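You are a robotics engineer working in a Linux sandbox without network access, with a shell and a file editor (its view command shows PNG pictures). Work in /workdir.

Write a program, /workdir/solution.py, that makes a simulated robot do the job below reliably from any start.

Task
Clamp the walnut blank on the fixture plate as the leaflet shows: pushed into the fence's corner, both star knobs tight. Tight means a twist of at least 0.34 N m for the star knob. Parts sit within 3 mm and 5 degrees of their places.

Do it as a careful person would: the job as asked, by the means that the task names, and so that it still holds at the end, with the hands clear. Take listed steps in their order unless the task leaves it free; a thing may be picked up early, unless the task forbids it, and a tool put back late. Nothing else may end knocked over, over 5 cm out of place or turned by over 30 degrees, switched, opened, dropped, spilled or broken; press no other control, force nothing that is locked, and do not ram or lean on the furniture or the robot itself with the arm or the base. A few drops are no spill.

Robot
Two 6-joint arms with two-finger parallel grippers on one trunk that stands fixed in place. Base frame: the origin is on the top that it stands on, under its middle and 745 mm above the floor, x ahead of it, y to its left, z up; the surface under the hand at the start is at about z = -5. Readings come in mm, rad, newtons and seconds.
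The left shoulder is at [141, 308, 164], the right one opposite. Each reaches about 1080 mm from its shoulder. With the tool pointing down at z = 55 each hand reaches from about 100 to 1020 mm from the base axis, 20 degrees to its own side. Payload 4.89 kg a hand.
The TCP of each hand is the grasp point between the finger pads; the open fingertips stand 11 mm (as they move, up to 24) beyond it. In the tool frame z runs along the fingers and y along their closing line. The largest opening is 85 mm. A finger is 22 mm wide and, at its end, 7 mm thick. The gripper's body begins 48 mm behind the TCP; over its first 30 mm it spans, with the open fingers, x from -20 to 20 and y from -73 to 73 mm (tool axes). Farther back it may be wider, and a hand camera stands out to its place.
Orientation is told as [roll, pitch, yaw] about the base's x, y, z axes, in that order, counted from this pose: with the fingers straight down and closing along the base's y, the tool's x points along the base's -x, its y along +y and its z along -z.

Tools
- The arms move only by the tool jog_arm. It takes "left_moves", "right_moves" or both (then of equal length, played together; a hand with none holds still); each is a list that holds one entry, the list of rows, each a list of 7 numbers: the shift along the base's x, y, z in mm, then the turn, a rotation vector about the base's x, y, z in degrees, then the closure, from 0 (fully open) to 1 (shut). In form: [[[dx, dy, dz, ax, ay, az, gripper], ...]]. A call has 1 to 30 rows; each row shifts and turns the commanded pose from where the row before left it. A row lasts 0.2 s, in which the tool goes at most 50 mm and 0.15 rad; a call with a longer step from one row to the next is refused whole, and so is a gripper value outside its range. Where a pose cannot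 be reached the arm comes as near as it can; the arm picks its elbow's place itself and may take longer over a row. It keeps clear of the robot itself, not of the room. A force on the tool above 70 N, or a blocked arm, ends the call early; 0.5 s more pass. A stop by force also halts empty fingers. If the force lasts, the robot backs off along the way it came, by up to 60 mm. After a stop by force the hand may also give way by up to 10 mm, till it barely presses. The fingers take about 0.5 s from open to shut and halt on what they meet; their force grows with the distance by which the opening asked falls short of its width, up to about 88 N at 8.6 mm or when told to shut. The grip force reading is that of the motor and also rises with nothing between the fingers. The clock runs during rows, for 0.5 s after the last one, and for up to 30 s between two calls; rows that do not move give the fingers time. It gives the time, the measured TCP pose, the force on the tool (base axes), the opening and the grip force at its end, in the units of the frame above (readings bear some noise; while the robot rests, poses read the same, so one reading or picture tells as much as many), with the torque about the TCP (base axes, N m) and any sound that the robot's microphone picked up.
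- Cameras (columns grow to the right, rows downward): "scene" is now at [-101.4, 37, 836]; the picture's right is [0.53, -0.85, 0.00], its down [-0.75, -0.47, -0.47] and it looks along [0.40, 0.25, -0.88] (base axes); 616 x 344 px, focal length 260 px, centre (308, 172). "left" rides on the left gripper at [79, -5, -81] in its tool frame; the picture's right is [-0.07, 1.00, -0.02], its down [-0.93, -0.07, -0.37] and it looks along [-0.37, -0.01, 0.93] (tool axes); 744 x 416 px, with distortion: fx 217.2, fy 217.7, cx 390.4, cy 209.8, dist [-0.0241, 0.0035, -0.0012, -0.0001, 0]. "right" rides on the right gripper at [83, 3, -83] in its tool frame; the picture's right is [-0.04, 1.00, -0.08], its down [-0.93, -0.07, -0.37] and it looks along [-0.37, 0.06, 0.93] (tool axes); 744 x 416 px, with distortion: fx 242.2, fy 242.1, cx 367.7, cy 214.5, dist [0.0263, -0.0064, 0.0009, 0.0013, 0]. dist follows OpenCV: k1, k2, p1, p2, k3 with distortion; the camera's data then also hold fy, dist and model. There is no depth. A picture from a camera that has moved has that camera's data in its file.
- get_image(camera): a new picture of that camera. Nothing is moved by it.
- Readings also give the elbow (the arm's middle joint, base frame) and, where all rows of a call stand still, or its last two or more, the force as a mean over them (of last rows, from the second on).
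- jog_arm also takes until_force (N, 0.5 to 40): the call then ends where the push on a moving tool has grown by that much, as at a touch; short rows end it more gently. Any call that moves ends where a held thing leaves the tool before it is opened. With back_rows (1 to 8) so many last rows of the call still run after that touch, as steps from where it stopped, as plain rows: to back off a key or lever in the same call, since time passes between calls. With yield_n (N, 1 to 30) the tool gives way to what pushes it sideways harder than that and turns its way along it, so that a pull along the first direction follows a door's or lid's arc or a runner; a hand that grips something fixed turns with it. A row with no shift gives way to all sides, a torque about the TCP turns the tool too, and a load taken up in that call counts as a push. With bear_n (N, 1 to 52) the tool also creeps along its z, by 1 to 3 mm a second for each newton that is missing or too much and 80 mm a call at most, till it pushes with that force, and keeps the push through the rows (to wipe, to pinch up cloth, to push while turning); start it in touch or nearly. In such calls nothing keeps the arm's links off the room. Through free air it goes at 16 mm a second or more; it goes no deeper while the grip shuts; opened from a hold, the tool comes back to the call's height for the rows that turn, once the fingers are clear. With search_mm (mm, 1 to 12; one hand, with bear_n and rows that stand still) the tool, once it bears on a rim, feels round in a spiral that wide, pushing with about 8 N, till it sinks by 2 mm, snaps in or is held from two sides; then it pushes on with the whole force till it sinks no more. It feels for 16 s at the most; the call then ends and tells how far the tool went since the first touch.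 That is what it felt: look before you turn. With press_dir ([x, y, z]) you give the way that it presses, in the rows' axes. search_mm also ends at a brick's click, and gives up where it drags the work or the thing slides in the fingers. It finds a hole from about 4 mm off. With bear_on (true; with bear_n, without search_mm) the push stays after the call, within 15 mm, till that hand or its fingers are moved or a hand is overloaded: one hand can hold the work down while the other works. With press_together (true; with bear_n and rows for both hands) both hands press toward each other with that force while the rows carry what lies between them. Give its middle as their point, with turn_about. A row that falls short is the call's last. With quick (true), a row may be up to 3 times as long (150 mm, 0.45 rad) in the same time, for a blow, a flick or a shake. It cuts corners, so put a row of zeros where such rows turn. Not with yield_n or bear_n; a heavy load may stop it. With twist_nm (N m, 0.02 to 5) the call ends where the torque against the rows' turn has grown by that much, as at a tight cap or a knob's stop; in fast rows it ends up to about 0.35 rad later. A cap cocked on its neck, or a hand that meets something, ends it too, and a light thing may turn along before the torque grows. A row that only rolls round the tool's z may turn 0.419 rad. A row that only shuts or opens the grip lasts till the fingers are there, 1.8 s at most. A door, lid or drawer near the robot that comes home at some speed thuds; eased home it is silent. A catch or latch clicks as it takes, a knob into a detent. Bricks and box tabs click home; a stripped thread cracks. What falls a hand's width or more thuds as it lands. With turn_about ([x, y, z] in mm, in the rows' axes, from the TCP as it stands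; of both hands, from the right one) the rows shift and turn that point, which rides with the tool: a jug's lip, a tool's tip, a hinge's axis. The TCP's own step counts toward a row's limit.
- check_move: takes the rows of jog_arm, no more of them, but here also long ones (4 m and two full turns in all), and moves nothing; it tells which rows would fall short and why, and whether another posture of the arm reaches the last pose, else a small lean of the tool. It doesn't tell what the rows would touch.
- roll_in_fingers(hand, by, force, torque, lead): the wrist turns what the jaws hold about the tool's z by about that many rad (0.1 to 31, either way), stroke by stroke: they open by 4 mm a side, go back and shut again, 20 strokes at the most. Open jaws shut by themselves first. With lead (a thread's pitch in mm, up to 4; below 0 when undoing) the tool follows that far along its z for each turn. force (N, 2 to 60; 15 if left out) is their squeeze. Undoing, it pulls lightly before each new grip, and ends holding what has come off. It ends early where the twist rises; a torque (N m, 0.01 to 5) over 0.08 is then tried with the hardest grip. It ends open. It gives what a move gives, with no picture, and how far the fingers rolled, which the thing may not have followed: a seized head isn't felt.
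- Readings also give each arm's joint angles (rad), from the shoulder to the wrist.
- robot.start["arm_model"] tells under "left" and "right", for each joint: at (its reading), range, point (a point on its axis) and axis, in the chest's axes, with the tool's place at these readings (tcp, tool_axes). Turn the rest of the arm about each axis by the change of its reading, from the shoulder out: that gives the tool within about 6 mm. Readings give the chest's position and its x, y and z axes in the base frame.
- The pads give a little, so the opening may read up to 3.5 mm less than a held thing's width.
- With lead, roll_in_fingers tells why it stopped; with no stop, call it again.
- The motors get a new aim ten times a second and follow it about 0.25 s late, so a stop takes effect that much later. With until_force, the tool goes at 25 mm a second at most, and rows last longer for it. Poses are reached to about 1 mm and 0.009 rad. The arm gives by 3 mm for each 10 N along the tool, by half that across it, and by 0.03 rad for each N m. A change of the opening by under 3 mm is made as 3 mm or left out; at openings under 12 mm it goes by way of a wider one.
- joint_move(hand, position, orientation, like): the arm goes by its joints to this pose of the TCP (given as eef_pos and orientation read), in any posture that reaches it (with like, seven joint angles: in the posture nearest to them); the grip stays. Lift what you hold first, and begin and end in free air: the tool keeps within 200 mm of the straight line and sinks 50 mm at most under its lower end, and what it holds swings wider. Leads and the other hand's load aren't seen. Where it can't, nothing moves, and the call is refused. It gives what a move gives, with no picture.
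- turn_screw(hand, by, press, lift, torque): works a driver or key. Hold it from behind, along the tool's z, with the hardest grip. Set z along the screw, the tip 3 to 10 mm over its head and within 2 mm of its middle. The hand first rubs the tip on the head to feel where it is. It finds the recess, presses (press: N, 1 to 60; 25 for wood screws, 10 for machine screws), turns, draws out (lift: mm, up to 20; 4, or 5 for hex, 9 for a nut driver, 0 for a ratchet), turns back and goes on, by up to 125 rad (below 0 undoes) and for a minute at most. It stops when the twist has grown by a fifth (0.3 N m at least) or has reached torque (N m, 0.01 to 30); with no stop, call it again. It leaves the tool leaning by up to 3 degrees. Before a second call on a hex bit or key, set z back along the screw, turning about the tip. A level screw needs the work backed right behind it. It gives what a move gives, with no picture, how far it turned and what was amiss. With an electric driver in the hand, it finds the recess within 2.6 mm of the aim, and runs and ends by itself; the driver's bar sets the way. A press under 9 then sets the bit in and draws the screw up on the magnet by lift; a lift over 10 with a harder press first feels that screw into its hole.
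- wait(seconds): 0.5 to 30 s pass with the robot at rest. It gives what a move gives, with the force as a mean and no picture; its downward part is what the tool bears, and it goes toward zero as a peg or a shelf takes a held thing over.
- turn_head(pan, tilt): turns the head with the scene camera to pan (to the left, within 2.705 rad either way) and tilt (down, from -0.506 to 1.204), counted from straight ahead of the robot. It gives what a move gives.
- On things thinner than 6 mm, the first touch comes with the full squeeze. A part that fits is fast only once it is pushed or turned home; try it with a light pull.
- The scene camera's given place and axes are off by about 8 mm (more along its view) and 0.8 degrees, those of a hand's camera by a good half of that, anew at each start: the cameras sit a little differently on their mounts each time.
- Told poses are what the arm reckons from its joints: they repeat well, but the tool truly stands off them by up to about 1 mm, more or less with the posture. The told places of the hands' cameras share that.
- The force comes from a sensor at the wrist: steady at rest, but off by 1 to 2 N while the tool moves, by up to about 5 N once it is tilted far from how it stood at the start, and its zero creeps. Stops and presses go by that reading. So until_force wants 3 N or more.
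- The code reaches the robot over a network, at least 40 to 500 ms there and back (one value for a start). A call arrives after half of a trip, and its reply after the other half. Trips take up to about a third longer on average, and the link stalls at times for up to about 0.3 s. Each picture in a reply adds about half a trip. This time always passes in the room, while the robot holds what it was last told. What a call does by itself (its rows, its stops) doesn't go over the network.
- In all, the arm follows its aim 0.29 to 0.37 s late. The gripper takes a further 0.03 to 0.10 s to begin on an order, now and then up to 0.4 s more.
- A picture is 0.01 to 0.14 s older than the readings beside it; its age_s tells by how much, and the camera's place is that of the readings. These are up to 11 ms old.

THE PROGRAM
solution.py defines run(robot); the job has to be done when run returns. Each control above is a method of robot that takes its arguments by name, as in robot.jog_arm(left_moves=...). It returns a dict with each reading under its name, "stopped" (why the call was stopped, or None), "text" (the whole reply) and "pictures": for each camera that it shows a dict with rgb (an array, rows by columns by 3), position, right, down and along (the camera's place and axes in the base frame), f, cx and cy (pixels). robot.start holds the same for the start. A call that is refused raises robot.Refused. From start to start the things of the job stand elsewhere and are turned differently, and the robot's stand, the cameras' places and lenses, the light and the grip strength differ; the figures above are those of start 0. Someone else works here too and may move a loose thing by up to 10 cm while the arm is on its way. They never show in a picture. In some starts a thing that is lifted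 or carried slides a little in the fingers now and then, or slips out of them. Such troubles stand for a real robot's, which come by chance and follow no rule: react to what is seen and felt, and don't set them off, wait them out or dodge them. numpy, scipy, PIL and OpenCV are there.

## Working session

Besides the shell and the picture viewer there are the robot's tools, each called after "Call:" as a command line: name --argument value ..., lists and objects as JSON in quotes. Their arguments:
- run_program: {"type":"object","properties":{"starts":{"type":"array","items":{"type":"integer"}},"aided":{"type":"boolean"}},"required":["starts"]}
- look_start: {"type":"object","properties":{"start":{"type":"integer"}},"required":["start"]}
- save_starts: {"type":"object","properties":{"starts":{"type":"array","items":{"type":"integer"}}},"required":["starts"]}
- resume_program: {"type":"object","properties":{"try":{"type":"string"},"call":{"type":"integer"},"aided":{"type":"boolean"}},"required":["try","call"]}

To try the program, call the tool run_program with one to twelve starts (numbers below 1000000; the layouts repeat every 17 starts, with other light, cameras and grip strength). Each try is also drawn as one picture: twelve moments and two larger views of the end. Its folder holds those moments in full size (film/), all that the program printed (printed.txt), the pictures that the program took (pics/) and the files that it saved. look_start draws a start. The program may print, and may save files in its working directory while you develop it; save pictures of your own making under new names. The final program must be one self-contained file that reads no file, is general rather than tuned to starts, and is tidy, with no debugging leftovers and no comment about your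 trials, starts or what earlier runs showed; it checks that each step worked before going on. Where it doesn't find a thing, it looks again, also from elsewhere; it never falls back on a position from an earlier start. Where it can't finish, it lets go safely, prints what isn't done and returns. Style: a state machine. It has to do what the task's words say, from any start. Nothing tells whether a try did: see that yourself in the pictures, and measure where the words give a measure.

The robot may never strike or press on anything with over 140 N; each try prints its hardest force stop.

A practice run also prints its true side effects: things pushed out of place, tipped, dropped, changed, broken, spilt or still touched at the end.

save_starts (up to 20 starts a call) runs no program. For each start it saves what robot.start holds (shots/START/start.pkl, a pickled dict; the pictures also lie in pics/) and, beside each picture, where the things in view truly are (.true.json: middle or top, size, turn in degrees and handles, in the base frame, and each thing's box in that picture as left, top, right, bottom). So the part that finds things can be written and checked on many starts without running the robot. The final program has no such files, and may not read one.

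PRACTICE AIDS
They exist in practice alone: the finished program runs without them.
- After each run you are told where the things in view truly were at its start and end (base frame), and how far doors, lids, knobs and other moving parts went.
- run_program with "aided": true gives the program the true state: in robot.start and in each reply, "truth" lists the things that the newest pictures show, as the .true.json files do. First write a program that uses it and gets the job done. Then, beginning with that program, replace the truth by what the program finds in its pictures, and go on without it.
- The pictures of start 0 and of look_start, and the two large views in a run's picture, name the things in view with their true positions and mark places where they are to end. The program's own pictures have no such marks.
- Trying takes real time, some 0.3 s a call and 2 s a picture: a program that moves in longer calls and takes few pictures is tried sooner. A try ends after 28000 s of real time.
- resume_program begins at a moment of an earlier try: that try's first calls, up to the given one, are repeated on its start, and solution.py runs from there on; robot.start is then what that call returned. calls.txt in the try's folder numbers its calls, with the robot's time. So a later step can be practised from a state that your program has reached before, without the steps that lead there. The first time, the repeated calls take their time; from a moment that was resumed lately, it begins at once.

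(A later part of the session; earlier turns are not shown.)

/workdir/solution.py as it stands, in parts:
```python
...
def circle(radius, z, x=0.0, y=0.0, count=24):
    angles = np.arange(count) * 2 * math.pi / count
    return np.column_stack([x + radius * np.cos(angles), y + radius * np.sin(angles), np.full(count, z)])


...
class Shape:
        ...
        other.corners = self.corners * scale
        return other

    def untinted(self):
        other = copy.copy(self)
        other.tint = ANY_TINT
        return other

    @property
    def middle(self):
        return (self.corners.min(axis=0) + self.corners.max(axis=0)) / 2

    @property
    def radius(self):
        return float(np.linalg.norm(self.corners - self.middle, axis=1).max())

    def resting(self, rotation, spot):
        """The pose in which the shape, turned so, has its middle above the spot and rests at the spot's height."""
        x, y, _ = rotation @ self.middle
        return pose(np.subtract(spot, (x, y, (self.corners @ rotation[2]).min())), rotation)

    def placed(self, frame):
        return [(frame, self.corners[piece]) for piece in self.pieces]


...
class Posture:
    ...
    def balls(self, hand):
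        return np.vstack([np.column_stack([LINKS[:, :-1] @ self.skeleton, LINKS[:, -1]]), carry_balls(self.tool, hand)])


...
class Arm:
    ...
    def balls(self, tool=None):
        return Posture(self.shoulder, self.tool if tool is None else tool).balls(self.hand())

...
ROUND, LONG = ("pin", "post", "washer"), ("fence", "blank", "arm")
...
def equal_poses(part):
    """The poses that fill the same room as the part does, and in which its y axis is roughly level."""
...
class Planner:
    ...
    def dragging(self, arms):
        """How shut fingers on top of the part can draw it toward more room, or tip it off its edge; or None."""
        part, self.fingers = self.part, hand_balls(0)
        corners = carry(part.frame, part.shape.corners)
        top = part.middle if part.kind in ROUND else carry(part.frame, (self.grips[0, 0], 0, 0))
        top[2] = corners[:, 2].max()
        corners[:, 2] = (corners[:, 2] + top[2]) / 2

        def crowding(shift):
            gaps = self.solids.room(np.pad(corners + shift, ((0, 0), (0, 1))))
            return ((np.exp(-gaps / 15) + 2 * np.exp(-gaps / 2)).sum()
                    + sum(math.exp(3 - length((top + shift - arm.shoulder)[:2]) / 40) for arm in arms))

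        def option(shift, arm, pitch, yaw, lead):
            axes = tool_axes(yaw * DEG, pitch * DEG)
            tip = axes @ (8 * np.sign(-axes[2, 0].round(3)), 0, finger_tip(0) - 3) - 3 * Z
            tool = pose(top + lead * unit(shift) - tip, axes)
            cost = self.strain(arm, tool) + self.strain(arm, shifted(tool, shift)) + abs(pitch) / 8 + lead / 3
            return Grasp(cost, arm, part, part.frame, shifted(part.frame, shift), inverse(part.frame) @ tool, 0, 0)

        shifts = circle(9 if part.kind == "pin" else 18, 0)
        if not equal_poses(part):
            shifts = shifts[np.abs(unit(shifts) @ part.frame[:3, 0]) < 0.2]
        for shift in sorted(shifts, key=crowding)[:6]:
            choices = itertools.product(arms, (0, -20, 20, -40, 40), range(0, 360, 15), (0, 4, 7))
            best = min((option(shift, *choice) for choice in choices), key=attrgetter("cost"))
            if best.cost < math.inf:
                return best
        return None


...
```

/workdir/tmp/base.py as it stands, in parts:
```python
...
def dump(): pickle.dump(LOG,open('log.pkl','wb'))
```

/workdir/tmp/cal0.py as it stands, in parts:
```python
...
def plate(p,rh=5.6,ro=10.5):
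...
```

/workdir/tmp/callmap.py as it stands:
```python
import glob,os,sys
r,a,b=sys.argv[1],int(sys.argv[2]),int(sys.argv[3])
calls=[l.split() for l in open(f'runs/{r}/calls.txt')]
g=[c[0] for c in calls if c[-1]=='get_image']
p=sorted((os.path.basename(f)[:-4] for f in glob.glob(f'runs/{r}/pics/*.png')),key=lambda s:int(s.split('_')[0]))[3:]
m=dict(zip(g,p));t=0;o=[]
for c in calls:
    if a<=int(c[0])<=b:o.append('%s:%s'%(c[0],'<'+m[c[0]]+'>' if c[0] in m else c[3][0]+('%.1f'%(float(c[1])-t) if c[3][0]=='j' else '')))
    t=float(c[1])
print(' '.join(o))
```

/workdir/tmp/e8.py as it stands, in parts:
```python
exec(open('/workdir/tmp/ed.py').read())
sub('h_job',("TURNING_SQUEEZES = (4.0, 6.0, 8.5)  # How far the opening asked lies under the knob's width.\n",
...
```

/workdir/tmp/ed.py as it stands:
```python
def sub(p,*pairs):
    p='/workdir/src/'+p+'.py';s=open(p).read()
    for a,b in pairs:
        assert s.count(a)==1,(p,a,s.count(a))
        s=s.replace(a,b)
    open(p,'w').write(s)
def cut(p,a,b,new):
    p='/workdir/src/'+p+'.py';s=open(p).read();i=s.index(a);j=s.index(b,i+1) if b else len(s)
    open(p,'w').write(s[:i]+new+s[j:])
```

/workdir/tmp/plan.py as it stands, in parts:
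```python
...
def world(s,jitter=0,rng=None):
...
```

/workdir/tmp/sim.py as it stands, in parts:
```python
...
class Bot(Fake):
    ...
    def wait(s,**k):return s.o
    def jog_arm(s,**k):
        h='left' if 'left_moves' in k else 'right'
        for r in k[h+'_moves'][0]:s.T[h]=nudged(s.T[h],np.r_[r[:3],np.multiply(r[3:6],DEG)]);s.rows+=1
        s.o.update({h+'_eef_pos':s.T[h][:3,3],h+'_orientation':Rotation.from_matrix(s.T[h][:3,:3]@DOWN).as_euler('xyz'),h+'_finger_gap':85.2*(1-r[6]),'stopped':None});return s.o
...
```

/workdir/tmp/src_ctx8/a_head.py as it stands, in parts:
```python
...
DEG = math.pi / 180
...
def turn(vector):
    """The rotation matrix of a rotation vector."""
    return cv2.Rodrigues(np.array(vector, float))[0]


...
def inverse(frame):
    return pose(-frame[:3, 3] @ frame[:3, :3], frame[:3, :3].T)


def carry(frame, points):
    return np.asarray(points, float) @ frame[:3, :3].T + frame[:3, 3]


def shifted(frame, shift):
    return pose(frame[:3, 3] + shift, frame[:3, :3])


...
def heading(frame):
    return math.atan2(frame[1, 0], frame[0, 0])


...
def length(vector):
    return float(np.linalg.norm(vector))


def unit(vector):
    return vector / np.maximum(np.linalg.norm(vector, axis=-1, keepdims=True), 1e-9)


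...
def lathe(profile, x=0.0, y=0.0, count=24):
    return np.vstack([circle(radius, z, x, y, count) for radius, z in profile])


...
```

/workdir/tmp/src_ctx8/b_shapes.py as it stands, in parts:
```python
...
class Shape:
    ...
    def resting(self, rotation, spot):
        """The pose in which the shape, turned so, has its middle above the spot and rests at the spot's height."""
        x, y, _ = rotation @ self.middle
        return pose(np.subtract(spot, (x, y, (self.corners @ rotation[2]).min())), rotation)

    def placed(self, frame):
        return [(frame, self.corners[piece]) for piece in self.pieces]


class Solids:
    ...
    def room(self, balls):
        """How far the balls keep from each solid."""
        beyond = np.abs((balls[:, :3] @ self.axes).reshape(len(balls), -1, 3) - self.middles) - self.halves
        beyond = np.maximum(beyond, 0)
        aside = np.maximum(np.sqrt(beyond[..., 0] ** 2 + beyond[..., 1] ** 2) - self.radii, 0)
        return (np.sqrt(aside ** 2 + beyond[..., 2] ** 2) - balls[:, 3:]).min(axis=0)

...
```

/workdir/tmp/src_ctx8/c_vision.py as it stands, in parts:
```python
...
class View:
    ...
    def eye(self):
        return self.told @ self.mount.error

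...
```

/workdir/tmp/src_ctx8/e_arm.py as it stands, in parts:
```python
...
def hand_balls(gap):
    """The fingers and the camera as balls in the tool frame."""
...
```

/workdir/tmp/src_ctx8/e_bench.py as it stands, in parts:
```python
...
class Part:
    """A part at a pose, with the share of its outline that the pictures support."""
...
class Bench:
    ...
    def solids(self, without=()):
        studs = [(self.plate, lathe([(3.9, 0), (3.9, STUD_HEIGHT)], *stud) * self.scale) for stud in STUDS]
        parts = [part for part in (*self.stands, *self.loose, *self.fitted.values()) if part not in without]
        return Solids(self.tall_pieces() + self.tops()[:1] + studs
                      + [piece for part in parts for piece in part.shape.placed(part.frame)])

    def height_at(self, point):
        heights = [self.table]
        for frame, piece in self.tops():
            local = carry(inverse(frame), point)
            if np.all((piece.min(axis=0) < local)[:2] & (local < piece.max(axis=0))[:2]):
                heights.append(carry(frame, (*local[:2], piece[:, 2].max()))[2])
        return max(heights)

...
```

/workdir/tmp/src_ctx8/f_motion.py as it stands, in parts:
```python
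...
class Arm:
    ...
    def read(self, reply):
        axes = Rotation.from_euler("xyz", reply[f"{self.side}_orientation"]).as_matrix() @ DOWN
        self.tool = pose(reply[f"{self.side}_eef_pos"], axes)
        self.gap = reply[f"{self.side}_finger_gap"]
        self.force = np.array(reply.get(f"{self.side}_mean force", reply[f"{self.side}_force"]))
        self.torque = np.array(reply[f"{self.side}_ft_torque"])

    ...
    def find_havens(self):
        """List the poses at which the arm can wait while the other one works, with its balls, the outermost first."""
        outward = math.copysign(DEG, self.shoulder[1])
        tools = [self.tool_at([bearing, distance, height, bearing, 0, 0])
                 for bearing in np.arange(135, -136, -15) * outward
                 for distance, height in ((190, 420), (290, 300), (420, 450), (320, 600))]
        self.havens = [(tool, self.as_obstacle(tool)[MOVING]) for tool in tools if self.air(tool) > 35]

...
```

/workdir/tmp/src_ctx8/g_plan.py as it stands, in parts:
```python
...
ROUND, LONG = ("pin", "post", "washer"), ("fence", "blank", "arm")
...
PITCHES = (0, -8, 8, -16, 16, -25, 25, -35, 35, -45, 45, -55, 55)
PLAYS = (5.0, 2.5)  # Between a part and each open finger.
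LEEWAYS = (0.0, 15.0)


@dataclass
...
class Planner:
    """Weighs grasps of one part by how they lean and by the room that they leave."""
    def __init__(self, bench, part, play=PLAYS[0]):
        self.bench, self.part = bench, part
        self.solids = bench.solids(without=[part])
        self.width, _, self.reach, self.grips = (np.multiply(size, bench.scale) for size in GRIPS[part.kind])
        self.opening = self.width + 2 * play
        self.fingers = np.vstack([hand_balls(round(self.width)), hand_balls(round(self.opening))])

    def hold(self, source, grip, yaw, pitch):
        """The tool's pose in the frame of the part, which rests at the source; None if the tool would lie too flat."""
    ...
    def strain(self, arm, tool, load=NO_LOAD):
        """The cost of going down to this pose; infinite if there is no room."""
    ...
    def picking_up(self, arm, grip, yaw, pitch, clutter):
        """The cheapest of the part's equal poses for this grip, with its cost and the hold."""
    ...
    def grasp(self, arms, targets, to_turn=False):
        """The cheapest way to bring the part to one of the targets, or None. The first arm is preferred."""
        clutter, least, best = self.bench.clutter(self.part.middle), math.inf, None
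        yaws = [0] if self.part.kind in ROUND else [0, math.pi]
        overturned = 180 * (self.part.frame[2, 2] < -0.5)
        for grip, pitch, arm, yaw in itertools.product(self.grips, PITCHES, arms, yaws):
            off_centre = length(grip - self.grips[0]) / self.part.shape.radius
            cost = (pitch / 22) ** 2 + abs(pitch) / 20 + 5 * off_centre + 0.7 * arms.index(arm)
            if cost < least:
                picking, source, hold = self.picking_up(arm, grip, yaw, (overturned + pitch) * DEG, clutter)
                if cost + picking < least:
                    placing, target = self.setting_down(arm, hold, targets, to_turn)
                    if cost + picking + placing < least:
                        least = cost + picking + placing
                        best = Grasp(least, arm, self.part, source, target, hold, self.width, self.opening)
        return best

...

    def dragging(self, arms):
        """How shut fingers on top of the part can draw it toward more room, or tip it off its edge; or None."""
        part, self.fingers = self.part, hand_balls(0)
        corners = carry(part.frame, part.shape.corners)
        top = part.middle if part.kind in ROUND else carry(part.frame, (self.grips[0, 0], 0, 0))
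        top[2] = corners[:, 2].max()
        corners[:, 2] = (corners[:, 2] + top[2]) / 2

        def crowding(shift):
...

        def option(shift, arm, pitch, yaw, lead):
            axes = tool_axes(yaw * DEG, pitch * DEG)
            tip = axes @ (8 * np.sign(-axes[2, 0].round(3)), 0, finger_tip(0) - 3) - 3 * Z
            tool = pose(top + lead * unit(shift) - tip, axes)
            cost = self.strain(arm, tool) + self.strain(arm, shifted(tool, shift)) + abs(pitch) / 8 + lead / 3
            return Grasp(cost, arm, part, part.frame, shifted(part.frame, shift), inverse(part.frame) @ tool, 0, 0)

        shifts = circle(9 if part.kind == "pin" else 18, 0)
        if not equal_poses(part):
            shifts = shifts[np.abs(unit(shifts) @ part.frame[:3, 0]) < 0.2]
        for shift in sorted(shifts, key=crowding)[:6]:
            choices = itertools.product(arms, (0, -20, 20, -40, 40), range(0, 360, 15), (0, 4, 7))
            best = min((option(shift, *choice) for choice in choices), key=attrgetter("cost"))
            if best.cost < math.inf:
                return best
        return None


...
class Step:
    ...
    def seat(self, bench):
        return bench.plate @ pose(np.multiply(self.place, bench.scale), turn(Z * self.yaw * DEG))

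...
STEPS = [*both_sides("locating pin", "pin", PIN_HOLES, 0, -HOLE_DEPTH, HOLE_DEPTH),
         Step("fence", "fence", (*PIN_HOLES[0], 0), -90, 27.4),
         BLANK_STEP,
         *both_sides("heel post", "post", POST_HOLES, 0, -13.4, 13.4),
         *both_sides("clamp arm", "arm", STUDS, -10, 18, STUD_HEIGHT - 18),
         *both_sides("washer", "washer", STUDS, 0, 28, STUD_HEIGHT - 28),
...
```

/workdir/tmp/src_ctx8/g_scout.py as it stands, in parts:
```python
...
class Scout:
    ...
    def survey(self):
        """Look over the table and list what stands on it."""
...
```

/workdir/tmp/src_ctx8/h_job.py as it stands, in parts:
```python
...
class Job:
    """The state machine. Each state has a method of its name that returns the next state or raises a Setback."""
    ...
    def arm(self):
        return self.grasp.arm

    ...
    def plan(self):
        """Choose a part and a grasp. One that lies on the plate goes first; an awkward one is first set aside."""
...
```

```bash
cd /workdir && cat > tmp/stuck.py <<'EOF'
"""offline: random flat drop spots; 'make' collects those without a grasp, 'test' drags them kinematically"""
import sys;A=sys.argv[1:];sys.argv=sys.argv[:1]
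from dev import *
exec(open('/workdir/tmp/plan.py').read().split("if __name__")[0])
W={}
def stage(s,n):
    if s not in W:
        b,arms=world(s)
        for a in arms:a.find_havens()
        b.views=[];W[s]=(b,arms,list(b.loose))
    b,arms,loose=W[s];b.loose=[copy.copy(p) for p in loose];b.fitted={};b.leeway=15;b.bumps=[]
    for st in STEPS[:n]:
        b.fitted[st]=Part(st.kind,b.shapes[st.kind],st.seat(b)); b.loose.remove([p for p in b.loose if p.kind==st.kind][0])
    return b,arms,[p for p in b.loose if p.kind==STEPS[n].kind][0]
def skin(p,frame):
    pts=[]
    for _,piece in p.shape.placed(frame):
        c=piece[::1+len(piece)//16];pts.append(np.linspace(c[:,None],c[None],9 if len(c)<13 else 2).reshape(-1,3))
    pts=carry(frame,np.vstack(pts));pts[:,2]=np.maximum(pts[:,2],pts[:,2].min()+1)
    return np.pad(pts,((0,0),(0,1)))
def free(b,p,frame):return b.solids([p]).room(skin(p,frame)).min()>0
def takeable(b,arms,p):
    P=Planner(b,p,2.5);none=np.zeros((0,3))
    return any(P.picking_up(a,g,y,t*DEG,none)[0]<math.inf for t in PITCHES for g in P.grips for a in arms for y in ([0] if p.kind in ROUND else [0,math.pi]))
if A[0]=='make':
    rng=np.random.default_rng(int(A[1]));out=[];tot={}
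    for s in map(int,A[2:]):
        for n in (1,2,3,3,5,7,8,11):
            for _ in range(40):
                b,arms,p=stage(s,n)
                rest=turn(Y*90*DEG) if p.kind in('pin','post') else np.eye(3)
                for _ in range(200):
                    u=rng.random();spot=u*p.middle+(1-u)*STEPS[n].seat(b)[:3,3]+rng.normal(size=3)*45
                    spot[2]=b.height_at(spot);f=p.shape.resting(turn(Z*rng.uniform(0,6.283))@rest,spot)
                    if spot[0]>100 and free(b,p,f):break
                p.frame=f;t=tot.setdefault(p.kind,[0,0]);t[1]+=1
                if not takeable(b,arms,p):t[0]+=1;out.append((s,n,f))
        print(s,tot,flush=True)
    pickle.dump(out,open(f'tmp/stuck{A[1]}.pkl','wb'))
else:
    res={}
    for name in A[1:]:
      for s,n,f in pickle.load(open(f'tmp/stuck{name}.pkl','rb')):
        b,arms,p=stage(s,n);p.frame=f;r='x';path=[]
        for k in range(1,7):
            d=Planner(b,p).dragging(arms)
            if not d:r='none';break
            sh=(d.target-d.source)[:3,3];path.append((sh@b.plate[:3,:3])[:2].round().tolist())
            for _ in range(int(length(sh))):
                for a in (0,15,-15,30,-30):
                    g=shifted(p.frame,turn(Z*a*DEG)@unit(sh))
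                    if free(b,p,g):p.frame=g;break
            g=shifted(p.frame,Z*(b.height_at(p.middle)-carry(p.frame,p.shape.corners)[:,2].min()))
            if free(b,p,g):p.frame=g
            if takeable(b,arms,p):r=k;break
        res.setdefault(p.kind,[]).append(r)
        if r in('x','none'):print(s,p.kind,r,carry(inverse(b.plate),carry(f,p.shape.middle)).round(),round((heading(f)-heading(b.plate))/DEG),path[:3],flush=True)
    for k,v in res.items():print(k,*v)
EOF
(time ./py tmp/stuck.py make 1 14 2 9 > tmp/s1.txt 2>&1) 2>&1 | grep real & (./py tmp/stuck.py make 2 12 7 4 > tmp/s2.txt 2>&1); wait; cat tmp/s1.txt tmp/s2.txt
```

```text
real	0m41.286s
14 {'pin': [1, 40], 'fence': [0, 40], 'blank': [0, 80], 'post': [1, 40], 'arm': [1, 40], 'washer': [2, 40], 'knob': [0, 40]}
2 {'pin': [2, 80], 'fence': [0, 80], 'blank': [0, 160], 'post': [5, 80], 'arm': [2, 80], 'washer': [5, 80], 'knob': [2, 80]}
9 {'pin': [7, 120], 'fence': [0, 120], 'blank': [1, 240], 'post': [15, 120], 'arm': [2, 120], 'washer': [8, 120], 'knob': [4, 120]}
12 {'pin': [2, 40], 'fence': [0, 40], 'blank': [0, 80], 'post': [7, 40], 'arm': [1, 40], 'washer': [4, 40], 'knob': [0, 40]}
7 {'pin': [3, 80], 'fence': [0, 80], 'blank': [0, 160], 'post': [9, 80], 'arm': [2, 80], 'washer': [4, 80], 'knob': [0, 80]}
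4 {'pin': [7, 120], 'fence': [0, 120], 'blank': [0, 240], 'post': [11, 120], 'arm': [3, 120], 'washer': [6, 120], 'knob': [0, 120]}
```

```bash
cd /workdir && cat >> tmp/mkch.py <<'EOF'
import sys;sys.argv=['x','none']
exec(open('/workdir/tmp/stuck.py').read().split("if A[0]=='make'")[0])
rng=np.random.default_rng(5);out=[]
for s in (14,2,12):
  for n in (2,3):
    c=0
    for _ in range(3000):
        b,arms,p=stage(s,n)
        spot=carry(b.plate,(rng.uniform(-150,200),rng.uniform(-200,200),0));spot[2]=b.height_at(spot)
        f=p.shape.resting(turn(Z*(heading(b.plate)+rng.integers(4)*math.pi/2+rng.normal()*.05)),spot)
        if spot[0]>100 and free(b,p,f):
            p.frame=f
            if not takeable(b,arms,p):out.append((s,n,f));c+=1
        if c>=6:break
    print(s,n,c)
pickle.dump(out,open('tmp/stuck3.pkl','wb'))
EOF
(./py tmp/mkch.py; time ./py tmp/stuck.py test 3 1) > tmp/s1.txt 2>&1 & ./py tmp/stuck.py test 2 > tmp/s2.txt 2>&1; wait; cat tmp/s1.txt tmp/s2.txt
```

```text
14 2 6
14 3 6
2 2 6
2 3 6
12 2 6
12 3 6
14 fence x [  56. -127.  -14.] 180 [[17.0, 5.0], [17.0, -5.0], [18.0, -0.0]]
14 blank x [118.  -4. -11.] 90 [[17.0, 5.0], [17.0, 5.0], [17.0, 5.0]]
2 fence x [170.  36. -13.] -92 [[-3.0, -18.0], [-3.0, -18.0], [-3.0, -18.0]]
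2 blank x [ -30. -152.  -10.] 177 [[6.0, -17.0], [2.0, -18.0], [2.0, -18.0]]
12 fence none [-135.  -70.  -13.] -85 []
12 fence x [191. -14. -14.] 2 [[-3.0, 18.0], [-3.0, 18.0], [-3.0, 18.0]]
12 fence none [129. -84. -14.] 92 []
12 blank x [  24. -155.  -11.] 180 [[-18.0, 2.0], [-18.0, 2.0], [-14.0, -12.0]]
12 blank x [118.  14. -11.] -90 [[12.0, -14.0], [15.0, -10.0], [15.0, -10.0]]
12 blank x [117.  17. -11.] -90 [[8.0, -16.0], [18.0, 3.0], [18.0, 3.0]]
12 blank x [119.  -4. -11.] 90 [[18.0, 3.0], [18.0, 3.0], [18.0, 3.0]]
12 blank x [114.   4. -11.] 90 [[18.0, -2.0], [18.0, -2.0], [18.0, -2.0]]
14 pin none [265. -82. -14.] 48 []
2 washer none [255. -42. -16.] 97 []
2 knob none [-221.  -91.   -7.] 92 []
2 knob none [-200.  -58.   -7.] -128 []
9 pin x [-36. -39.   6.] -117 [[-2.0, -9.0], [-8.0, 4.0], [8.0, -4.0]]
9 post none [-96. -66.  -9.] -94 []
9 post none [-78. -47.  10.] 74 []
9 post x [  6. -35.  28.] 162 [[-6.0, 17.0], [4.0, 18.0], [18.0, 1.0]]
9 post x [-59. -75.  10.] 129 [[1.0, -18.0], [1.0, -18.0], [10.0, -15.0]]
9 post none [-85. -19.  10.] 171 []
9 washer none [225.  41. -17.] -28 []
9 knob none [-112.  -94.   -7.] -13 []
9 knob none [-48. -17.  12.] 37 [[-6.0, 17.0]]
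fence x 1 2 1 1 1 1 1 1 3 1 x 1 2 none 1 x none
blank 1 1 1 x 1 1 1 x 1 1 1 1 x x x x x 2 1
pin none 2 2 2 x 1 1
post 1 3 1 2 1 6 none 1 none x x none 3 1 3
arm 1 1
washer 1 1 1 1 none none 1 1
knob none none none none

real	3m34.995s
user	3m34.210s
sys	0m0.051s
12 post none [-238.  -17.   -8.] -121 []
12 post x [-187.   32.   -8.] -153 [[10.0, 15.0], [6.0, 17.0], [2.0, 18.0]]
12 post x [-53. -46.  10.] 171 [[-8.0, 16.0], [-8.0, 16.0], [-12.0, 14.0]]
12 washer none [-34.  57.   2.] -67 []
12 washer none [223. -16. -17.] 90 []
7 pin x [  55. -183.  -14.] 64 [[9.0, 1.0], [9.0, -2.0], [-9.0, 2.0]]
4 pin none [   5. -178.  -13.] 117 []
pin 1 1 x none 4 1 1
post 1 3 none 4 1 x x 2 1 1 1
arm 1 1 1
washer none none 1 1 1 1
```

```bash
cd /workdir && cmp solution.py tmp/final_v5.py && echo "solution = v5" && diff -r src tmp/src_ctx8 && echo "src unchanged" && ls tmp/stuck*.pkl
cat > /tmp/e.py <<'EOF'
exec(open('/workdir/tmp/ed.py').read())
sub('g_plan',
('''        corners[:, 2] = (corners[:, 2] + top[2]) / 2

        def crowding(shift):
            gaps = self.solids.room(np.pad(corners + shift, ((0, 0), (0, 1))))
            return ((np.exp(-gaps / 15) + 2 * np.exp(-gaps / 2)).sum()
''','''        body = part.body
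        body[:, 2] = np.maximum(body[:, 2], corners[:, 2].min() + 2)

        def crowding(shift):
            way = [self.solids.room(body + (*share * shift, 0)) for share in np.linspace(0.2, 1, 5)]
            return (3 * np.sum(np.equal(way, 0)) + (np.exp(-way[-1] / 15) + 2 * np.exp(-way[-1] / 2)).sum()
'''),
('''        if not equal_poses(part):
            shifts = shifts[np.abs(unit(shifts) @ part.frame[:3, 0]) < 0.2]
''','''        if not equal_poses(part):
            shifts = shifts[np.abs(unit(shifts) @ part.frame[:3, 0]) < 0.2]
        elif part.kind in LONG:
            shifts = np.vstack([shifts, circle(0.6 * part.shape.radius, 0) @ self.bench.plate[:3, :3].T])
'''))
sub('e_bench',
('''    @property
    def upright(self):
''','''    @property
    def body(self):
        """Points all through the part, as balls."""
        pieces = [piece[::1 + len(piece) // 16] for _, piece in self.shape.placed(self.frame)]
        points = np.vstack([np.linspace(piece[:, None], piece, 9).reshape(-1, 3) for piece in pieces])
        return np.pad(carry(self.frame, np.unique(points.round(), axis=0)), ((0, 0), (0, 1)))

    @property
    def upright(self):
'''))
EOF
python3 /tmp/e.py && (time ./py tmp/stuck.py test 3 2) > tmp/s1.txt 2>&1 & sleep 2; cd /workdir; ./py tmp/stuck.py test 1 > tmp/s2.txt 2>&1; wait; cat tmp/s1.txt tmp/s2.txt
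```

```text
solution = v5
src unchanged
tmp/stuck1.pkl
tmp/stuck2.pkl
tmp/stuck3.pkl
14 fence x [  32. -129.  -14.] 177 [[59.0, 0.0], [-59.0, -0.0], [59.0, -0.0]]
14 blank x [118.  -4. -11.] 90 [[0.0, 18.0], [-0.0, -18.0], [0.0, 18.0]]
2 fence x [-120.  -40.  -13.] -90 [[-3.0, -18.0], [-3.0, -18.0], [3.0, 18.0]]
12 fence none [-135.  -70.  -13.] -85 []
12 fence x [191. -14. -14.] 2 [[-2.0, -18.0], [2.0, 18.0], [-2.0, -18.0]]
12 post none [-238.  -17.   -8.] -121 []
12 post x [-187.   32.   -8.] -153 [[10.0, 15.0], [6.0, 17.0], [2.0, 18.0]]
12 post x [-53. -46.  10.] 171 [[-8.0, 16.0], [-3.0, 18.0], [-15.0, 10.0]]
12 washer none [-34.  57.   2.] -67 []
12 washer none [223. -16. -17.] 90 []
7 pin x [  55. -183.  -14.] 64 [[5.0, -7.0], [5.0, -7.0], [5.0, -7.0]]
4 pin none [   5. -178.  -13.] 117 []
fence 1 2 2 x 1 1 1 1 1 x 1 3 2 2 none 1 x 2
blank 1 1 1 x 1 1 1 1 1 1 1 1 2 4 2 3 2 1
pin 1 1 x none 4 1 1
post 1 3 none 4 1 x x 2 1 1 1
arm 1 1 1
washer none none 1 1 1 1

real	2m22.580s
user	2m21.826s
sys	0m0.116s
14 pin none [265. -82. -14.] 48 []
2 washer none [255. -42. -16.] 97 []
2 knob none [-221.  -91.   -7.] 92 []
2 knob none [-200.  -58.   -7.] -128 []
9 blank none [-63.  25.   9.] 179 []
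9 post none [-96. -66.  -9.] -94 []
9 post none [-78. -47.  10.] 74 []
9 post x [  6. -35.  28.] 162 [[-6.0, 17.0], [-6.0, 17.0], [-18.0, -1.0]]
9 post none [-85. -19.  10.] 171 []
9 washer none [225.  41. -17.] -28 []
9 knob none [-112.  -94.   -7.] -13 []
pin none 2 2 2 6 1 1
post 1 3 1 2 1 6 none 1 none x 6 none 3 1 3
arm 1 1
washer 1 1 1 1 none none 1 1
knob none none none 2
blank none
```

```bash
cd /workdir && cp tmp/src_ctx8/*.py src/ && cat > /tmp/e.py <<'EOF'
exec(open('/workdir/tmp/ed.py').read())
s=open('/workdir/src/g_plan.py').read()
a=s.index('    def dragging(self, arms):');b=s.index('        def option(shift, arm, pitch, yaw, lead):')
s=s[:a]+'''    def ways_out(self, arms):
        """Shifts of the part, best first: those that free it for a grasp, then those toward more room."""
        part, body, sources = self.part, self.part.body, equal_poses(self.part)
        holds = [(source, self.hold(source, grip, yaw, pitch * DEG)) for source, grip, yaw, pitch
                 in itertools.product(sources, self.grips, self.yaws, (0, -16, 16, -35, 35))]
        tools = [source @ hold for source, hold in holds if hold is not None]

        def rank(shift):
            way = np.array([self.solids.room(body + (*share * shift, 0)) for share in np.linspace(0.2, 1, 5)])
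            frees = way.all() and any(self.strain(arm, shifted(tool, shift)) < 12 for tool in tools for arm in arms)
            return not frees, (3 * (way == 0).sum() + (np.exp(-way[-1] / 15) + 2 * np.exp(-way[-1] / 2)).sum()
                               + sum(math.exp(3 - length((part.middle + shift - arm.shoulder)[:2]) / 40) for arm in arms)
                               + length(shift) / 12)

        shifts = lathe([(distance, 0) for distance in DRAGS.get(part.kind, [18])]) @ self.bench.plate[:3, :3].T
        if not sources:
            shifts = shifts[np.abs(unit(shifts) @ part.frame[:3, 0]) < 0.2]
        return sorted(shifts, key=rank)

    def dragging(self, arms):
        """How shut fingers on top of the part can draw it toward more room, or tip it off its edge; or None."""
        part, shifts, self.fingers = self.part, self.ways_out(arms), hand_balls(0)
        top = part.middle if part.kind in ROUND else carry(part.frame, (self.grips[0, 0], 0, 0))
        top[2] = carry(part.frame, part.shape.corners)[:, 2].max()

'''+s[b:]
a=s.index('        shifts = circle(9 if part.kind == "pin" else 18, 0)');b=s.index('            choices = itertools.product(arms, (0, -20')
s=s[:a]+'        for shift in shifts[:6]:\n'+s[b:]
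open('/workdir/src/g_plan.py','w').write(s)
sub('g_plan',
('LEEWAYS = (0.0, 15.0)\n','LEEWAYS = (0.0, 15.0)\nDRAGS = {"pin": [9], "fence": [18, 45, 75, 105], "blank": [18, 45, 75, 105], "arm": [18, 45], "washer": [18, 45]}\n'),
('''        yaws = [0] if self.part.kind in ROUND else [0, math.pi]
''',''),
('itertools.product(self.grips, PITCHES, arms, yaws)','itertools.product(self.grips, PITCHES, arms, self.yaws)'),
('''        self.opening = self.width + 2 * play
''','''        self.yaws = [0] if part.kind in ROUND else [0, math.pi]
        self.opening = self.width + 2 * play
'''))
sub('e_bench',
('''    @property
    def upright(self):
''','''    @property
    def body(self):
        """Points all through the part, up to just under its surface, as balls."""
        pieces = [0.9 * piece[::1 + len(piece) // 16] + 0.1 * piece.mean(axis=0)
                  for _, piece in self.shape.placed(self.frame)]
        points = np.vstack([np.linspace(piece[:, None], piece, 9).reshape(-1, 3) for piece in pieces])
        return np.pad(carry(self.frame, points), ((0, 0), (0, 1)))

    @property
    def upright(self):
'''))
EOF
python3 /tmp/e.py && { (time ./py tmp/stuck.py test 3 2) > tmp/s1.txt 2>&1 & ./py tmp/stuck.py test 1 > tmp/s2.txt 2>&1; wait; cat tmp/s1.txt tmp/s2.txt; }
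```

```text
12 post none [-238.  -17.   -8.] -121 []
12 post x [-187.   32.   -8.] -153 [[9.0, 16.0], [9.0, 16.0], [5.0, 17.0]]
12 post x [-53. -46.  10.] 171 [[-9.0, 16.0], [-5.0, 17.0], [-13.0, 13.0]]
12 washer none [-34.  57.   2.] -67 []
12 washer none [223. -16. -17.] 90 []
7 pin x [  55. -183.  -14.] 64 [[4.0, -8.0], [4.0, -8.0], [4.0, -8.0]]
4 pin none [   5. -178.  -13.] 117 []
fence 1 1 1 1 1 1 1 1 1 1 1 1 1 1 1 1 1 1
blank 1 1 1 1 1 1 1 1 1 1 1 1 1 1 1 1 1 1
pin 1 1 x none 4 1 1
post 1 3 none 4 1 x x 2 1 1 1
arm 1 1 1
washer none none 1 1 1 1

real	2m11.673s
user	2m10.380s
sys	0m0.099s
14 pin none [265. -82. -14.] 48 []
2 washer none [255. -42. -16.] 97 []
2 knob none [-221.  -91.   -7.] 92 []
2 knob none [-200.  -58.   -7.] -128 []
9 pin x [-36. -39.   6.] -117 [[-2.0, 9.0], [5.0, 8.0], [5.0, 8.0]]
9 post none [-96. -66.  -9.] -94 []
9 post none [-78. -47.  10.] 74 []
9 post x [  6. -35.  28.] 162 [[-9.0, 16.0], [-18.0, 0.0], [-17.0, 5.0]]
9 post x [-59. -75.  10.] 129 [[-0.0, -18.0], [5.0, -17.0], [9.0, -16.0]]
9 post none [-85. -19.  10.] 171 []
9 washer none [225.  41. -17.] -28 []
9 knob none [-112.  -94.   -7.] -13 []
pin none 2 2 2 x 1 1
post 1 3 1 2 1 6 none 1 none x x none 1 1 3
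arm 1 1
washer 1 1 1 1 none none 1 1
knob none none none 1
blank 1
```

```bash
cd /workdir && awk '$2>280 && $2<520' runs/045_start6814/calls.txt | awk '{printf "%s:%s:%s ", $1,$2,substr($4,1,1)}' | fold -w 200; echo; python3 tmp/callmap.py 045_start6814 185 290 | fold -w 200; cat tmp/hook.py; cat tmp/grid.py
```

```text
173:281.1:j 174:281.2:c 175:283.8:j 176:283.9:c 177:287.2:j 178:288.6:j 179:289.0:c 180:291.7:j 181:292.8:w 182:292.9:g 183:294.2:c 184:296.8:j 185:297.9:w 186:298.0:g 187:298.1:c 188:300.5:j 189:301.
6:w 190:301.7:g 191:301.8:c 192:305.2:j 193:306.3:w 194:306.4:g 195:313.5:c 196:315.0:j 197:316.1:w 198:316.2:g 199:318.2:c 200:324.9:j 201:326.8:j 202:327.9:w 203:328.0:g 204:328.2:c 205:332.3:j 206:
333.4:w 207:333.5:g 208:333.7:c 209:336.4:j 210:337.5:w 211:337.6:g 212:351.2:c 213:353.5:j 214:358.2:j 215:360.9:j 216:364.2:j 217:365.3:j 218:365.4:c 219:367.8:j 220:368.1:c 221:369.9:j 222:371.0:w 
223:371.1:g 224:372.3:c 225:375.8:j 226:376.9:w 227:377.0:g 228:377.2:c 229:379.7:j 230:380.8:w 231:380.9:g 232:381.1:c 233:386.8:j 234:387.9:w 235:388.1:g 236:403.0:c 237:407.2:j 238:411.9:j 239:414.
7:j 240:418.0:j 241:419.2:j 242:419.3:c 243:421.6:j 244:422.0:c 245:424.1:j 246:425.2:w 247:425.3:g 248:426.5:c 249:430.6:j 250:431.7:w 251:431.8:g 252:432.0:c 253:433.1:j 254:433.2:c 255:435.8:j 256:
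436.9:w 257:437.0:g 258:437.1:c 259:441.1:j 260:442.2:w 261:442.3:g 262:449.8:c 263:452.8:j 264:453.9:w 265:454.0:g 266:455.9:c 267:462.7:j 268:465.2:j 269:466.3:w 270:466.4:g 271:466.6:c 272:469.9:j 
273:471.0:w 274:471.1:g 275:471.3:c 276:475.9:j 277:476.9:w 278:477.1:g 279:491.8:c 280:494.1:j 281:498.9:j 282:501.7:j 283:505.1:j 284:506.2:j 285:506.3:c 286:508.6:j 287:509.0:c 288:510.9:j 289:512.
0:w 290:512.1:g 291:513.2:c 292:516.4:j 293:517.5:w 294:517.6:g 295:517.7:c 
185:w 186:<218_left> 187:c 188:j2.4 189:w 190:<222_left> 191:c 192:j3.4 193:w 194:<227_left> 195:c 196:j1.5 197:w 198:<231_left> 199:c 200:j6.7 201:j1.9 202:w 203:<237_left> 204:c 205:j4.1 206:w 207:<
241_left> 208:c 209:j2.7 210:w 211:<245_left> 212:c 213:j2.3 214:j4.7 215:j2.7 216:j3.3 217:j1.1 218:c 219:j2.4 220:c 221:j1.8 222:w 223:<259_left> 224:c 225:j3.5 226:w 227:<263_left> 228:c 229:j2.5 2
30:w 231:<267_left> 232:c 233:j5.7 234:w 235:<271_left> 236:c 237:j4.2 238:j4.7 239:j2.8 240:j3.3 241:j1.2 242:c 243:j2.3 244:c 245:j2.1 246:w 247:<285_left> 248:c 249:j4.1 250:w 251:<289_left> 252:c 
253:j1.1 254:c 255:j2.6 256:w 257:<295_left> 258:c 259:j4.0 260:w 261:<299_left> 262:c 263:j3.0 264:w 265:<304_left> 266:c 267:j6.8 268:j2.5 269:w 270:<309_left> 271:c 272:j3.3 273:w 274:<313_left> 27
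5:c 276:j4.6 277:w 278:<318_left> 279:c 280:j2.3 281:j4.8 282:j2.8 283:j3.4 284:j1.1 285:c 286:j2.3 287:c 288:j1.9 289:w 290:<331_left>


import pickle as _pk, time as _tm
np.set_printoptions(precision=2,suppress=True,linewidth=160)
class _Tap:
    def __init__(s,robot): s._r=robot;s.start=robot.start;s.log=[('start',{},s._lean(robot.start))]
    def _lean(s,o):
        o=dict(o);o['pictures']={k:{a:b for a,b in p.items() if a!='rgb'} for k,p in o.get('pictures',{}).items()};return o
    def __getattr__(s,name):
        f=getattr(s._r,name)
        if name=='Refused':return f
        def call(**k):
            o=f(**k);s.log.append((name,k,s._lean(o)));return o
        return call
_run=run
def run(robot):
    tap=_Tap(robot);t0=_tm.process_time()
    import builtins
    out=open('trace.txt','w')
    globals()['trace']=lambda *a:builtins.print('[%d]'%(len(tap.log)-1),*a,file=out,flush=True)
    try:_run(tap)
    finally:
        trace('cpu',round(_tm.process_time()-t0));_pk.dump(tap.log,open('tap.pkl','wb'))
import cv2,numpy as np,sys
# usage: grid.py out cols scale rot files...
out,cols,sc,rot=sys.argv[1],int(sys.argv[2]),float(sys.argv[3]),int(sys.argv[4])
ims=[]
for f in sys.argv[5:]:
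    i=cv2.imread(f)
    if rot: i=i[::-1,::-1].copy()
    i=cv2.resize(i,(int(744*sc),int(416*sc)),interpolation=cv2.INTER_CUBIC if sc>1 else cv2.INTER_AREA)
    cv2.putText(i,f.split('/')[-1][:-4],(4,14),0,.5,(0,0,255),1)
    ims.append(i)
while len(ims)%cols: ims.append(ims[0]*0)
cv2.imwrite(out,np.vstack([np.hstack(ims[i:i+cols]) for i in range(0,len(ims),cols)]))
```

```bash
cd /workdir && ./final && python3 tmp/lint.py; ./py tmp/why3.py; ./py tmp/why2.py | tail -3; ./build
```

```text
1490 121 + sum(math.exp(3 - length((part.middle + shift - arm.shoulder)[:2]) / 40) for arm in arms)
2251 lines
[]
undefined set()
[]
[119.65  61.85 -10.62] [('rack', array([155.  ,  -0.  , -15.38])), ('block', array([ -48.  , -233.  ,  -10.17]))] 8 (16, 4)
-60 None (0, array([ -4.66, -17.39,   0.  ]))
-30 None (0, array([-4.66, 17.39, -0.  ]))
0 None (0, array([-4.66, 17.39, -0.  ]))
18 None (0, array([-4.66, 17.39, -0.  ]))
36 (8, array([-36.92,   0.  ,  34.45])) (0, array([-4.66, 17.39, -0.  ]))
54 (5, array([-36.82,   0.  ,  32.91])) (0, array([ 0., 18., -0.]))
72 (4, array([-19.38,   0.  ,  32.91])) (0, array([ 0., 18., -0.]))
553 24.2095522287287 (np.float64(13.09961915671263), array([-6.23, 16.89, -0.03]))
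555 None (np.float64(16.004372064578142), array([-13.84,  11.51,  -0.03]))
540 7.28418703872206 (np.float64(11.792968825996681), array([ 7.54, 16.35, -0.02]))
```

Call:
run_program --starts '[6814]'

```text
start 6814: the program ran to its end; ended at 1336 s after 708 calls; force stops 0; side effects: none; picture: runs/046_start6814/film.png
truly, at the start (base frame, mm): corner fence middle [354.0, 685.0, 1.0], turned -65.0 degrees; walnut blank middle [513.0, 610.0, 4.0], turned 60.0 degrees; locating pin middle [417.0, 203.0, 15.0], turned -46.0 degrees; heel post middle [287.0, 511.0, 16.0], turned 5.0 degrees; clamp arm middle [398.0, 135.0, 0.0], turned 49.0 degrees; thick washer middle [555.0, 384.0, 5.0], turned 165.0 degrees; locating pin middle [523.0, 243.0, 15.0], turned -71.0 degrees; heel post middle [100.0, 144.0, 16.0], turned -20.0 degrees; clamp arm middle [445.0, 45.0, 0.0], turned 138.0 degrees; thick washer middle [534.0, 306.0, 5.0], turned 165.0 degrees; star knob middle [479.0, 175.0, 7.0], turned -99.0 degrees; star knob middle [363.0, 51.0, 7.0], turned 107.0 degrees; red gear middle [396.0, -35.0, 10.0], turned 168.0 degrees; yellow gear middle [206.0, -35.0, 10.0], turned -155.0 degrees; tall spacer middle [281.0, -126.0, 4.0], turned -169.0 degrees; short spacer middle [346.0, -143.0, -1.0], turned 158.0 degrees
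truly, at the end (base frame, mm): corner fence middle [436.0, 394.0, 20.0], turned -105.0 degrees; walnut blank middle [412.0, 382.0, 23.0], turned 75.0 degrees; locating pin middle [476.0, 464.0, 20.0], turned 0.0 degrees; heel post middle [324.0, 343.0, 23.0], turned -44.0 degrees; clamp arm middle [381.0, 449.0, 36.0], turned -104.0 degrees; thick washer middle [361.0, 334.0, 44.0], turned 79.0 degrees; locating pin middle [437.0, 314.0, 20.0], turned -60.0 degrees; heel post middle [353.0, 456.0, 23.0], turned 70.0 degrees; clamp arm middle [352.0, 336.0, 36.0], turned -104.0 degrees; thick washer middle [391.0, 446.0, 44.0], turned 77.0 degrees; star knob middle [362.0, 333.0, 58.0], turned -19.0 degrees; star knob middle [389.0, 446.0, 58.0], turned 169.0 degrees; fixture leaflet middle [699.0, 276.0, 134.0], turned -105.0 degrees; green gear middle [192.0, -150.0, 12.0], turned -106.0 degrees; tall spacer middle [281.0, -126.0, 4.0], turned -169.0 degrees; tall spacer middle [297.0, -176.0, 4.0], turned -178.0 degrees
CARRY: the left arm was held up: stopped in row 7 (left hand): the held thing left the tool; the commanded pose is now the measured one
RECOVER: the blank slipped out
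INSERT: the left clamp arm doesn't go home
INSERT: the left clamp arm doesn't go home
INSERT: the left clamp arm doesn't go home
SET_ASIDE: the left clamp arm had to be set aside
The right star knob is tight at 0.66 N m.
The left star knob is tight at 0.65 N m.
```

```bash
cd /workdir && cat > /tmp/e.py <<'EOF'
exec(open('/workdir/tmp/ed.py').read())
s=open('/workdir/src/g_plan.py').read()
a=s.index('        def rank(shift):');b=s.index('        shifts = lathe([(distance, 0)')
s=s[:a].rstrip('\n')+'''
        untouched = self.solids.room(body) > 0

        def rank(shift):
            gaps = np.array([self.solids.room(body + (*share * shift, 0)) for share in np.linspace(0.2, 1, 5)])
            crowding = 3 * (gaps == 0).sum() + (np.exp(-gaps[-1] / 15) + 2 * np.exp(-gaps[-1] / 2)).sum()
            crowding += sum(math.exp(3 - length((part.middle + shift - arm.shoulder)[:2]) / 40) for arm in arms)
            frees = (gaps[:, untouched].all() and gaps[-1].all()
                     and any(self.strain(arm, shifted(tool, shift)) < 12 for tool in tools for arm in arms))
            return not frees, crowding + length(shift) / 12

'''+s[b:]
open('/workdir/src/g_plan.py','w').write(s)
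EOF
python3 /tmp/e.py && ./py tmp/why3.py && cat > tmp/resume3.py <<'EOF'


def run(robot):
    o=robot.wait(seconds=.5);st=dict(robot.start);st.update(o)
    robot.jog_arm(left_moves=[[[-12,0,40,0,0,0,0]]*4]);st.update(robot.wait(seconds=.5))
    st['pictures']={c:robot.get_image(camera=c)['pictures'][c] for c in('scene','left','right')};robot.start=st
    job=Job(robot);survey=job.survey
    def later():
        state=survey();b=job.bench
        for step in STEPS[:3]:
            b.fitted[step]=Part(step.kind,b.shapes[step.kind],step.seat(b));job.to_fit.remove(step)
        b.loose=[p for p in b.loose if p.kind not in('pin','fence')]
        return state
    job.survey=later
    job.run()
EOF
./build tmp/resume3.py
```

```text
[119.65  61.85 -10.62] [('rack', array([155.  ,  -0.  , -15.38])), ('block', array([ -48.  , -233.  ,  -10.17]))] 8 (16, 4)
-60 None (0, array([  0., 105.,  -0.]))
-30 None (0, array([-4.66, 17.39, -0.  ]))
0 None (0, array([-4.66, 17.39, -0.  ]))
18 None (0, array([-4.66, 17.39, -0.  ]))
36 (8, array([-36.92,   0.  ,  34.45])) (0, array([-4.66, 17.39, -0.  ]))
54 (5, array([-36.82,   0.  ,  32.91])) (0, array([ 0., 18., -0.]))
72 (4, array([-19.38,   0.  ,  32.91])) (0, array([ 0., 18., -0.]))
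```

Call:
resume_program --try "045_start6814" --call 180

```text
start 6814: the program ran to its end; ended at 1458 s after 612 calls; force stops 0; side effects: none; picture: runs/047_start6814/film.png
truly, at the start (base frame, mm): corner fence middle [354.0, 685.0, 1.0], turned -65.0 degrees; walnut blank middle [513.0, 610.0, 4.0], turned 60.0 degrees; locating pin middle [417.0, 203.0, 15.0], turned -46.0 degrees; heel post middle [287.0, 511.0, 16.0], turned 5.0 degrees; clamp arm middle [398.0, 135.0, 0.0], turned 49.0 degrees; thick washer middle [555.0, 384.0, 5.0], turned 165.0 degrees; locating pin middle [523.0, 243.0, 15.0], turned -71.0 degrees; heel post middle [100.0, 144.0, 16.0], turned -20.0 degrees; clamp arm middle [445.0, 45.0, 0.0], turned 138.0 degrees; thick washer middle [534.0, 306.0, 5.0], turned 165.0 degrees; star knob middle [479.0, 175.0, 7.0], turned -99.0 degrees; star knob middle [363.0, 51.0, 7.0], turned 107.0 degrees; red gear middle [396.0, -35.0, 10.0], turned 168.0 degrees; yellow gear middle [206.0, -35.0, 10.0], turned -155.0 degrees; tall spacer middle [281.0, -126.0, 4.0], turned -169.0 degrees; short spacer middle [346.0, -143.0, -1.0], turned 158.0 degrees
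truly, at the end (base frame, mm): corner fence middle [436.0, 393.0, 20.0], turned -105.0 degrees; walnut blank middle [412.0, 381.0, 23.0], turned 75.0 degrees; locating pin middle [476.0, 464.0, 20.0], turned -17.0 degrees; heel post middle [353.0, 456.0, 23.0], turned -29.0 degrees; clamp arm middle [381.0, 448.0, 36.0], turned -105.0 degrees; locating pin middle [437.0, 314.0, 20.0], turned -60.0 degrees; heel post middle [324.0, 343.0, 23.0], turned -179.0 degrees; clamp arm middle [352.0, 336.0, 36.0], turned -105.0 degrees; star knob middle [362.0, 333.0, 58.0], turned -23.0 degrees; star knob middle [389.0, 445.0, 58.0], turned -148.0 degrees; white gear middle [119.0, -255.0, 4.0], turned 164.0 degrees; fixture leaflet middle [699.0, 276.0, 134.0], turned -105.0 degrees; green gear middle [192.0, -150.0, 12.0], turned -106.0 degrees
DRAG: the blank had to be drawn clear
SET_ASIDE: the blank had to be set aside
PICK: the left arm was held up: stopped in row 8 (left hand): the held thing left the tool; the commanded pose is now the measured one
RECOVER: the left heel post slipped out
The right star knob is tight at 0.61 N m.
The left star knob is tight at 0.64 N m.
```

```bash
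cd /workdir && head -32 runs/047_start6814/trace.txt | cut -c1-200; cat > tmp/why4.py <<'EOF'
exec(open('/workdir/tmp/why3.py').read().split("for dy in")[0])
P=Planner(b,p);print(b.scale,P.solids.room(p.body).round(1))
for d in (18,45,75,105):
    sh=b.plate[:3,1]*d
    print(d,P.solids.room(p.body+(*sh,0)).round(1))
    print(min(P.strain(a,shifted(s@P.hold(s,g,y,t*DEG),sh)) for s in equal_poses(p) for g in P.grips for y in P.yaws for t in (0,16,-16) for a in arms))
import pickle
for n,k,o in pickle.load(open('runs/047_start6814/tap.pkl','rb')):
    if k.get('bear_n')==8 and 'search_mm' not in k: print(np.sum(k['left_moves'][0],axis=0)[:3],o['left_force'],o['stopped'])
EOF
./py tmp/why4.py
```

```text
[6] -- FIND_PLATE left locating pin
[6] -- CALIBRATE left locating pin
[39] calibrated left 194 7 [ 0.4   5.89 -5.52 -0.29  0.05 -0.3 ] [394.25 384.52  14.42] 0.9671
[70] calibrated right 95 7 [ 0.15  0.41 -2.7   0.12 -0.06 -0.41] [394.54 384.    14.06] 0.9671
[70] -- SURVEY left locating pin
[95] survey 19 0.9 rack 0.69 block 0.89 blank 0.56 fence 0.87 knob 0.86 knob 0.84 arm 0.94 arm 0.87 post 0.85 post 0.66 washer 0.78 washer 0.78
[95] -- CHOOSE blank
[95] -- PLAN blank
[95] -- DRAG blank
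[102] SETBACK the blank had to be drawn clear
[102] -- RECOVER blank
[105] -- CHOOSE blank
[105] -- LOOK_FOR blank
[109] look_for blank 1 [530. 429.   4.] 0.53 [445. 391.  35.] 0.39
[121] examine blank [529.53 428.58   3.78] 3 [529.36 428.6    3.78] 0.68 0
[121] -- CHOOSE blank
[121] -- PLAN blank
[121] grasp left 6.6 8 [529.36 428.6    3.78] True 5.0
[121] -- APPROACH blank
[125] sight blank 0.54 [ 0.12 -0.18  0.    0.    0.   -0.02]
[125] -- PICK blank
[128] sight blank 0.69 [-0.3  -0.08  0.    0.    0.   -0.52]
[129] closed 0.24 [-0.13 -0.12  0.46 -0.09  0.02  0.29] [0.06 0.05 0.6 ]
[131] -- SET_ASIDE blank
[135] slid 0.88 [ 0.18 -0.03  1.02  0.    0.   -0.07]
[140] SETBACK the blank had to be set aside
[140] -- RECOVER blank
[141] -- CHOOSE blank
[141] -- LOOK_FOR blank
[145] look_for blank 1 [505. 611.   4.] 0.93
[157] examine blank [505.4  610.51   3.78] 3 [505.63 610.82   3.78] 0.86 0
[157] -- CHOOSE blank
[119.65  61.85 -10.62] [('rack', array([155.  ,  -0.  , -15.38])), ('block', array([ -48.  , -233.  ,  -10.17]))] 8 (16, 4)
0.9690129270805711 [275.6 368.9 469.   70.3 271.2   7.7 110.9 119.5   2.9 193.3 226.1 221.1 228.2 208.8   0.  429.5 424.5 431.4 262.1  18.1 156.7 147.9 175.8 162.4 143.6 145.6
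 165.5 311.8 303.1 300.4 320.4 331.  318.6 299.3  31.7  53.2  23.4  37.3]
18 [275.6 350.9 487.   70.4 271.2   7.7 110.8 127.2   3.  209.3 226.  221.  228.1 226.1   0.  441.9 436.9 443.8 280.1  35.2 174.7 165.9 193.8 180.4 161.6 163.6
 183.5 329.7 321.  318.2 338.1 348.9 336.5 317.2  31.6  68.2  23.4  37.3]
0.2915170358547671
45 [275.6 323.9 513.9  70.5 271.4   7.7 110.8 142.3   3.1 233.8 226.  221.  228.  252.2   2.2 461.2 456.2 463.2 307.1  61.7 201.7 192.9 220.8 207.4 188.6 190.6
 210.5 356.5 347.8 344.9 364.8 375.7 363.5 344.1  32.4  92.5  23.4  37.1]
0.14791229174518616
75 [275.6 293.9 543.8  70.6 271.5   7.7 110.7 162.7   3.2 261.7 225.8 220.8 227.9 281.5  13.4 483.6 478.6 485.5 337.1  91.5 231.7 222.9 250.8 237.4 218.6 220.6
 240.5 386.3 377.6 374.7 394.4 405.6 393.4 374.   31.4 120.8  23.4  37. ]
0.1424118936769171
105 [275.6 263.9 573.8  70.7 271.6   7.7 115.7 185.6  17.9 289.9 225.6 220.7 227.7 310.9  41.9 506.7 501.7 508.6 367.1 121.4 261.7 252.9 280.8 267.4 248.6 250.6
 270.5 416.2 407.5 404.4 424.1 435.4 423.3 403.9  31.4 149.8  23.4  36.9]
0.1069372935600291
[ 4.57 17.41  0.02] [-3.2, -3.4, 7.8] None
```

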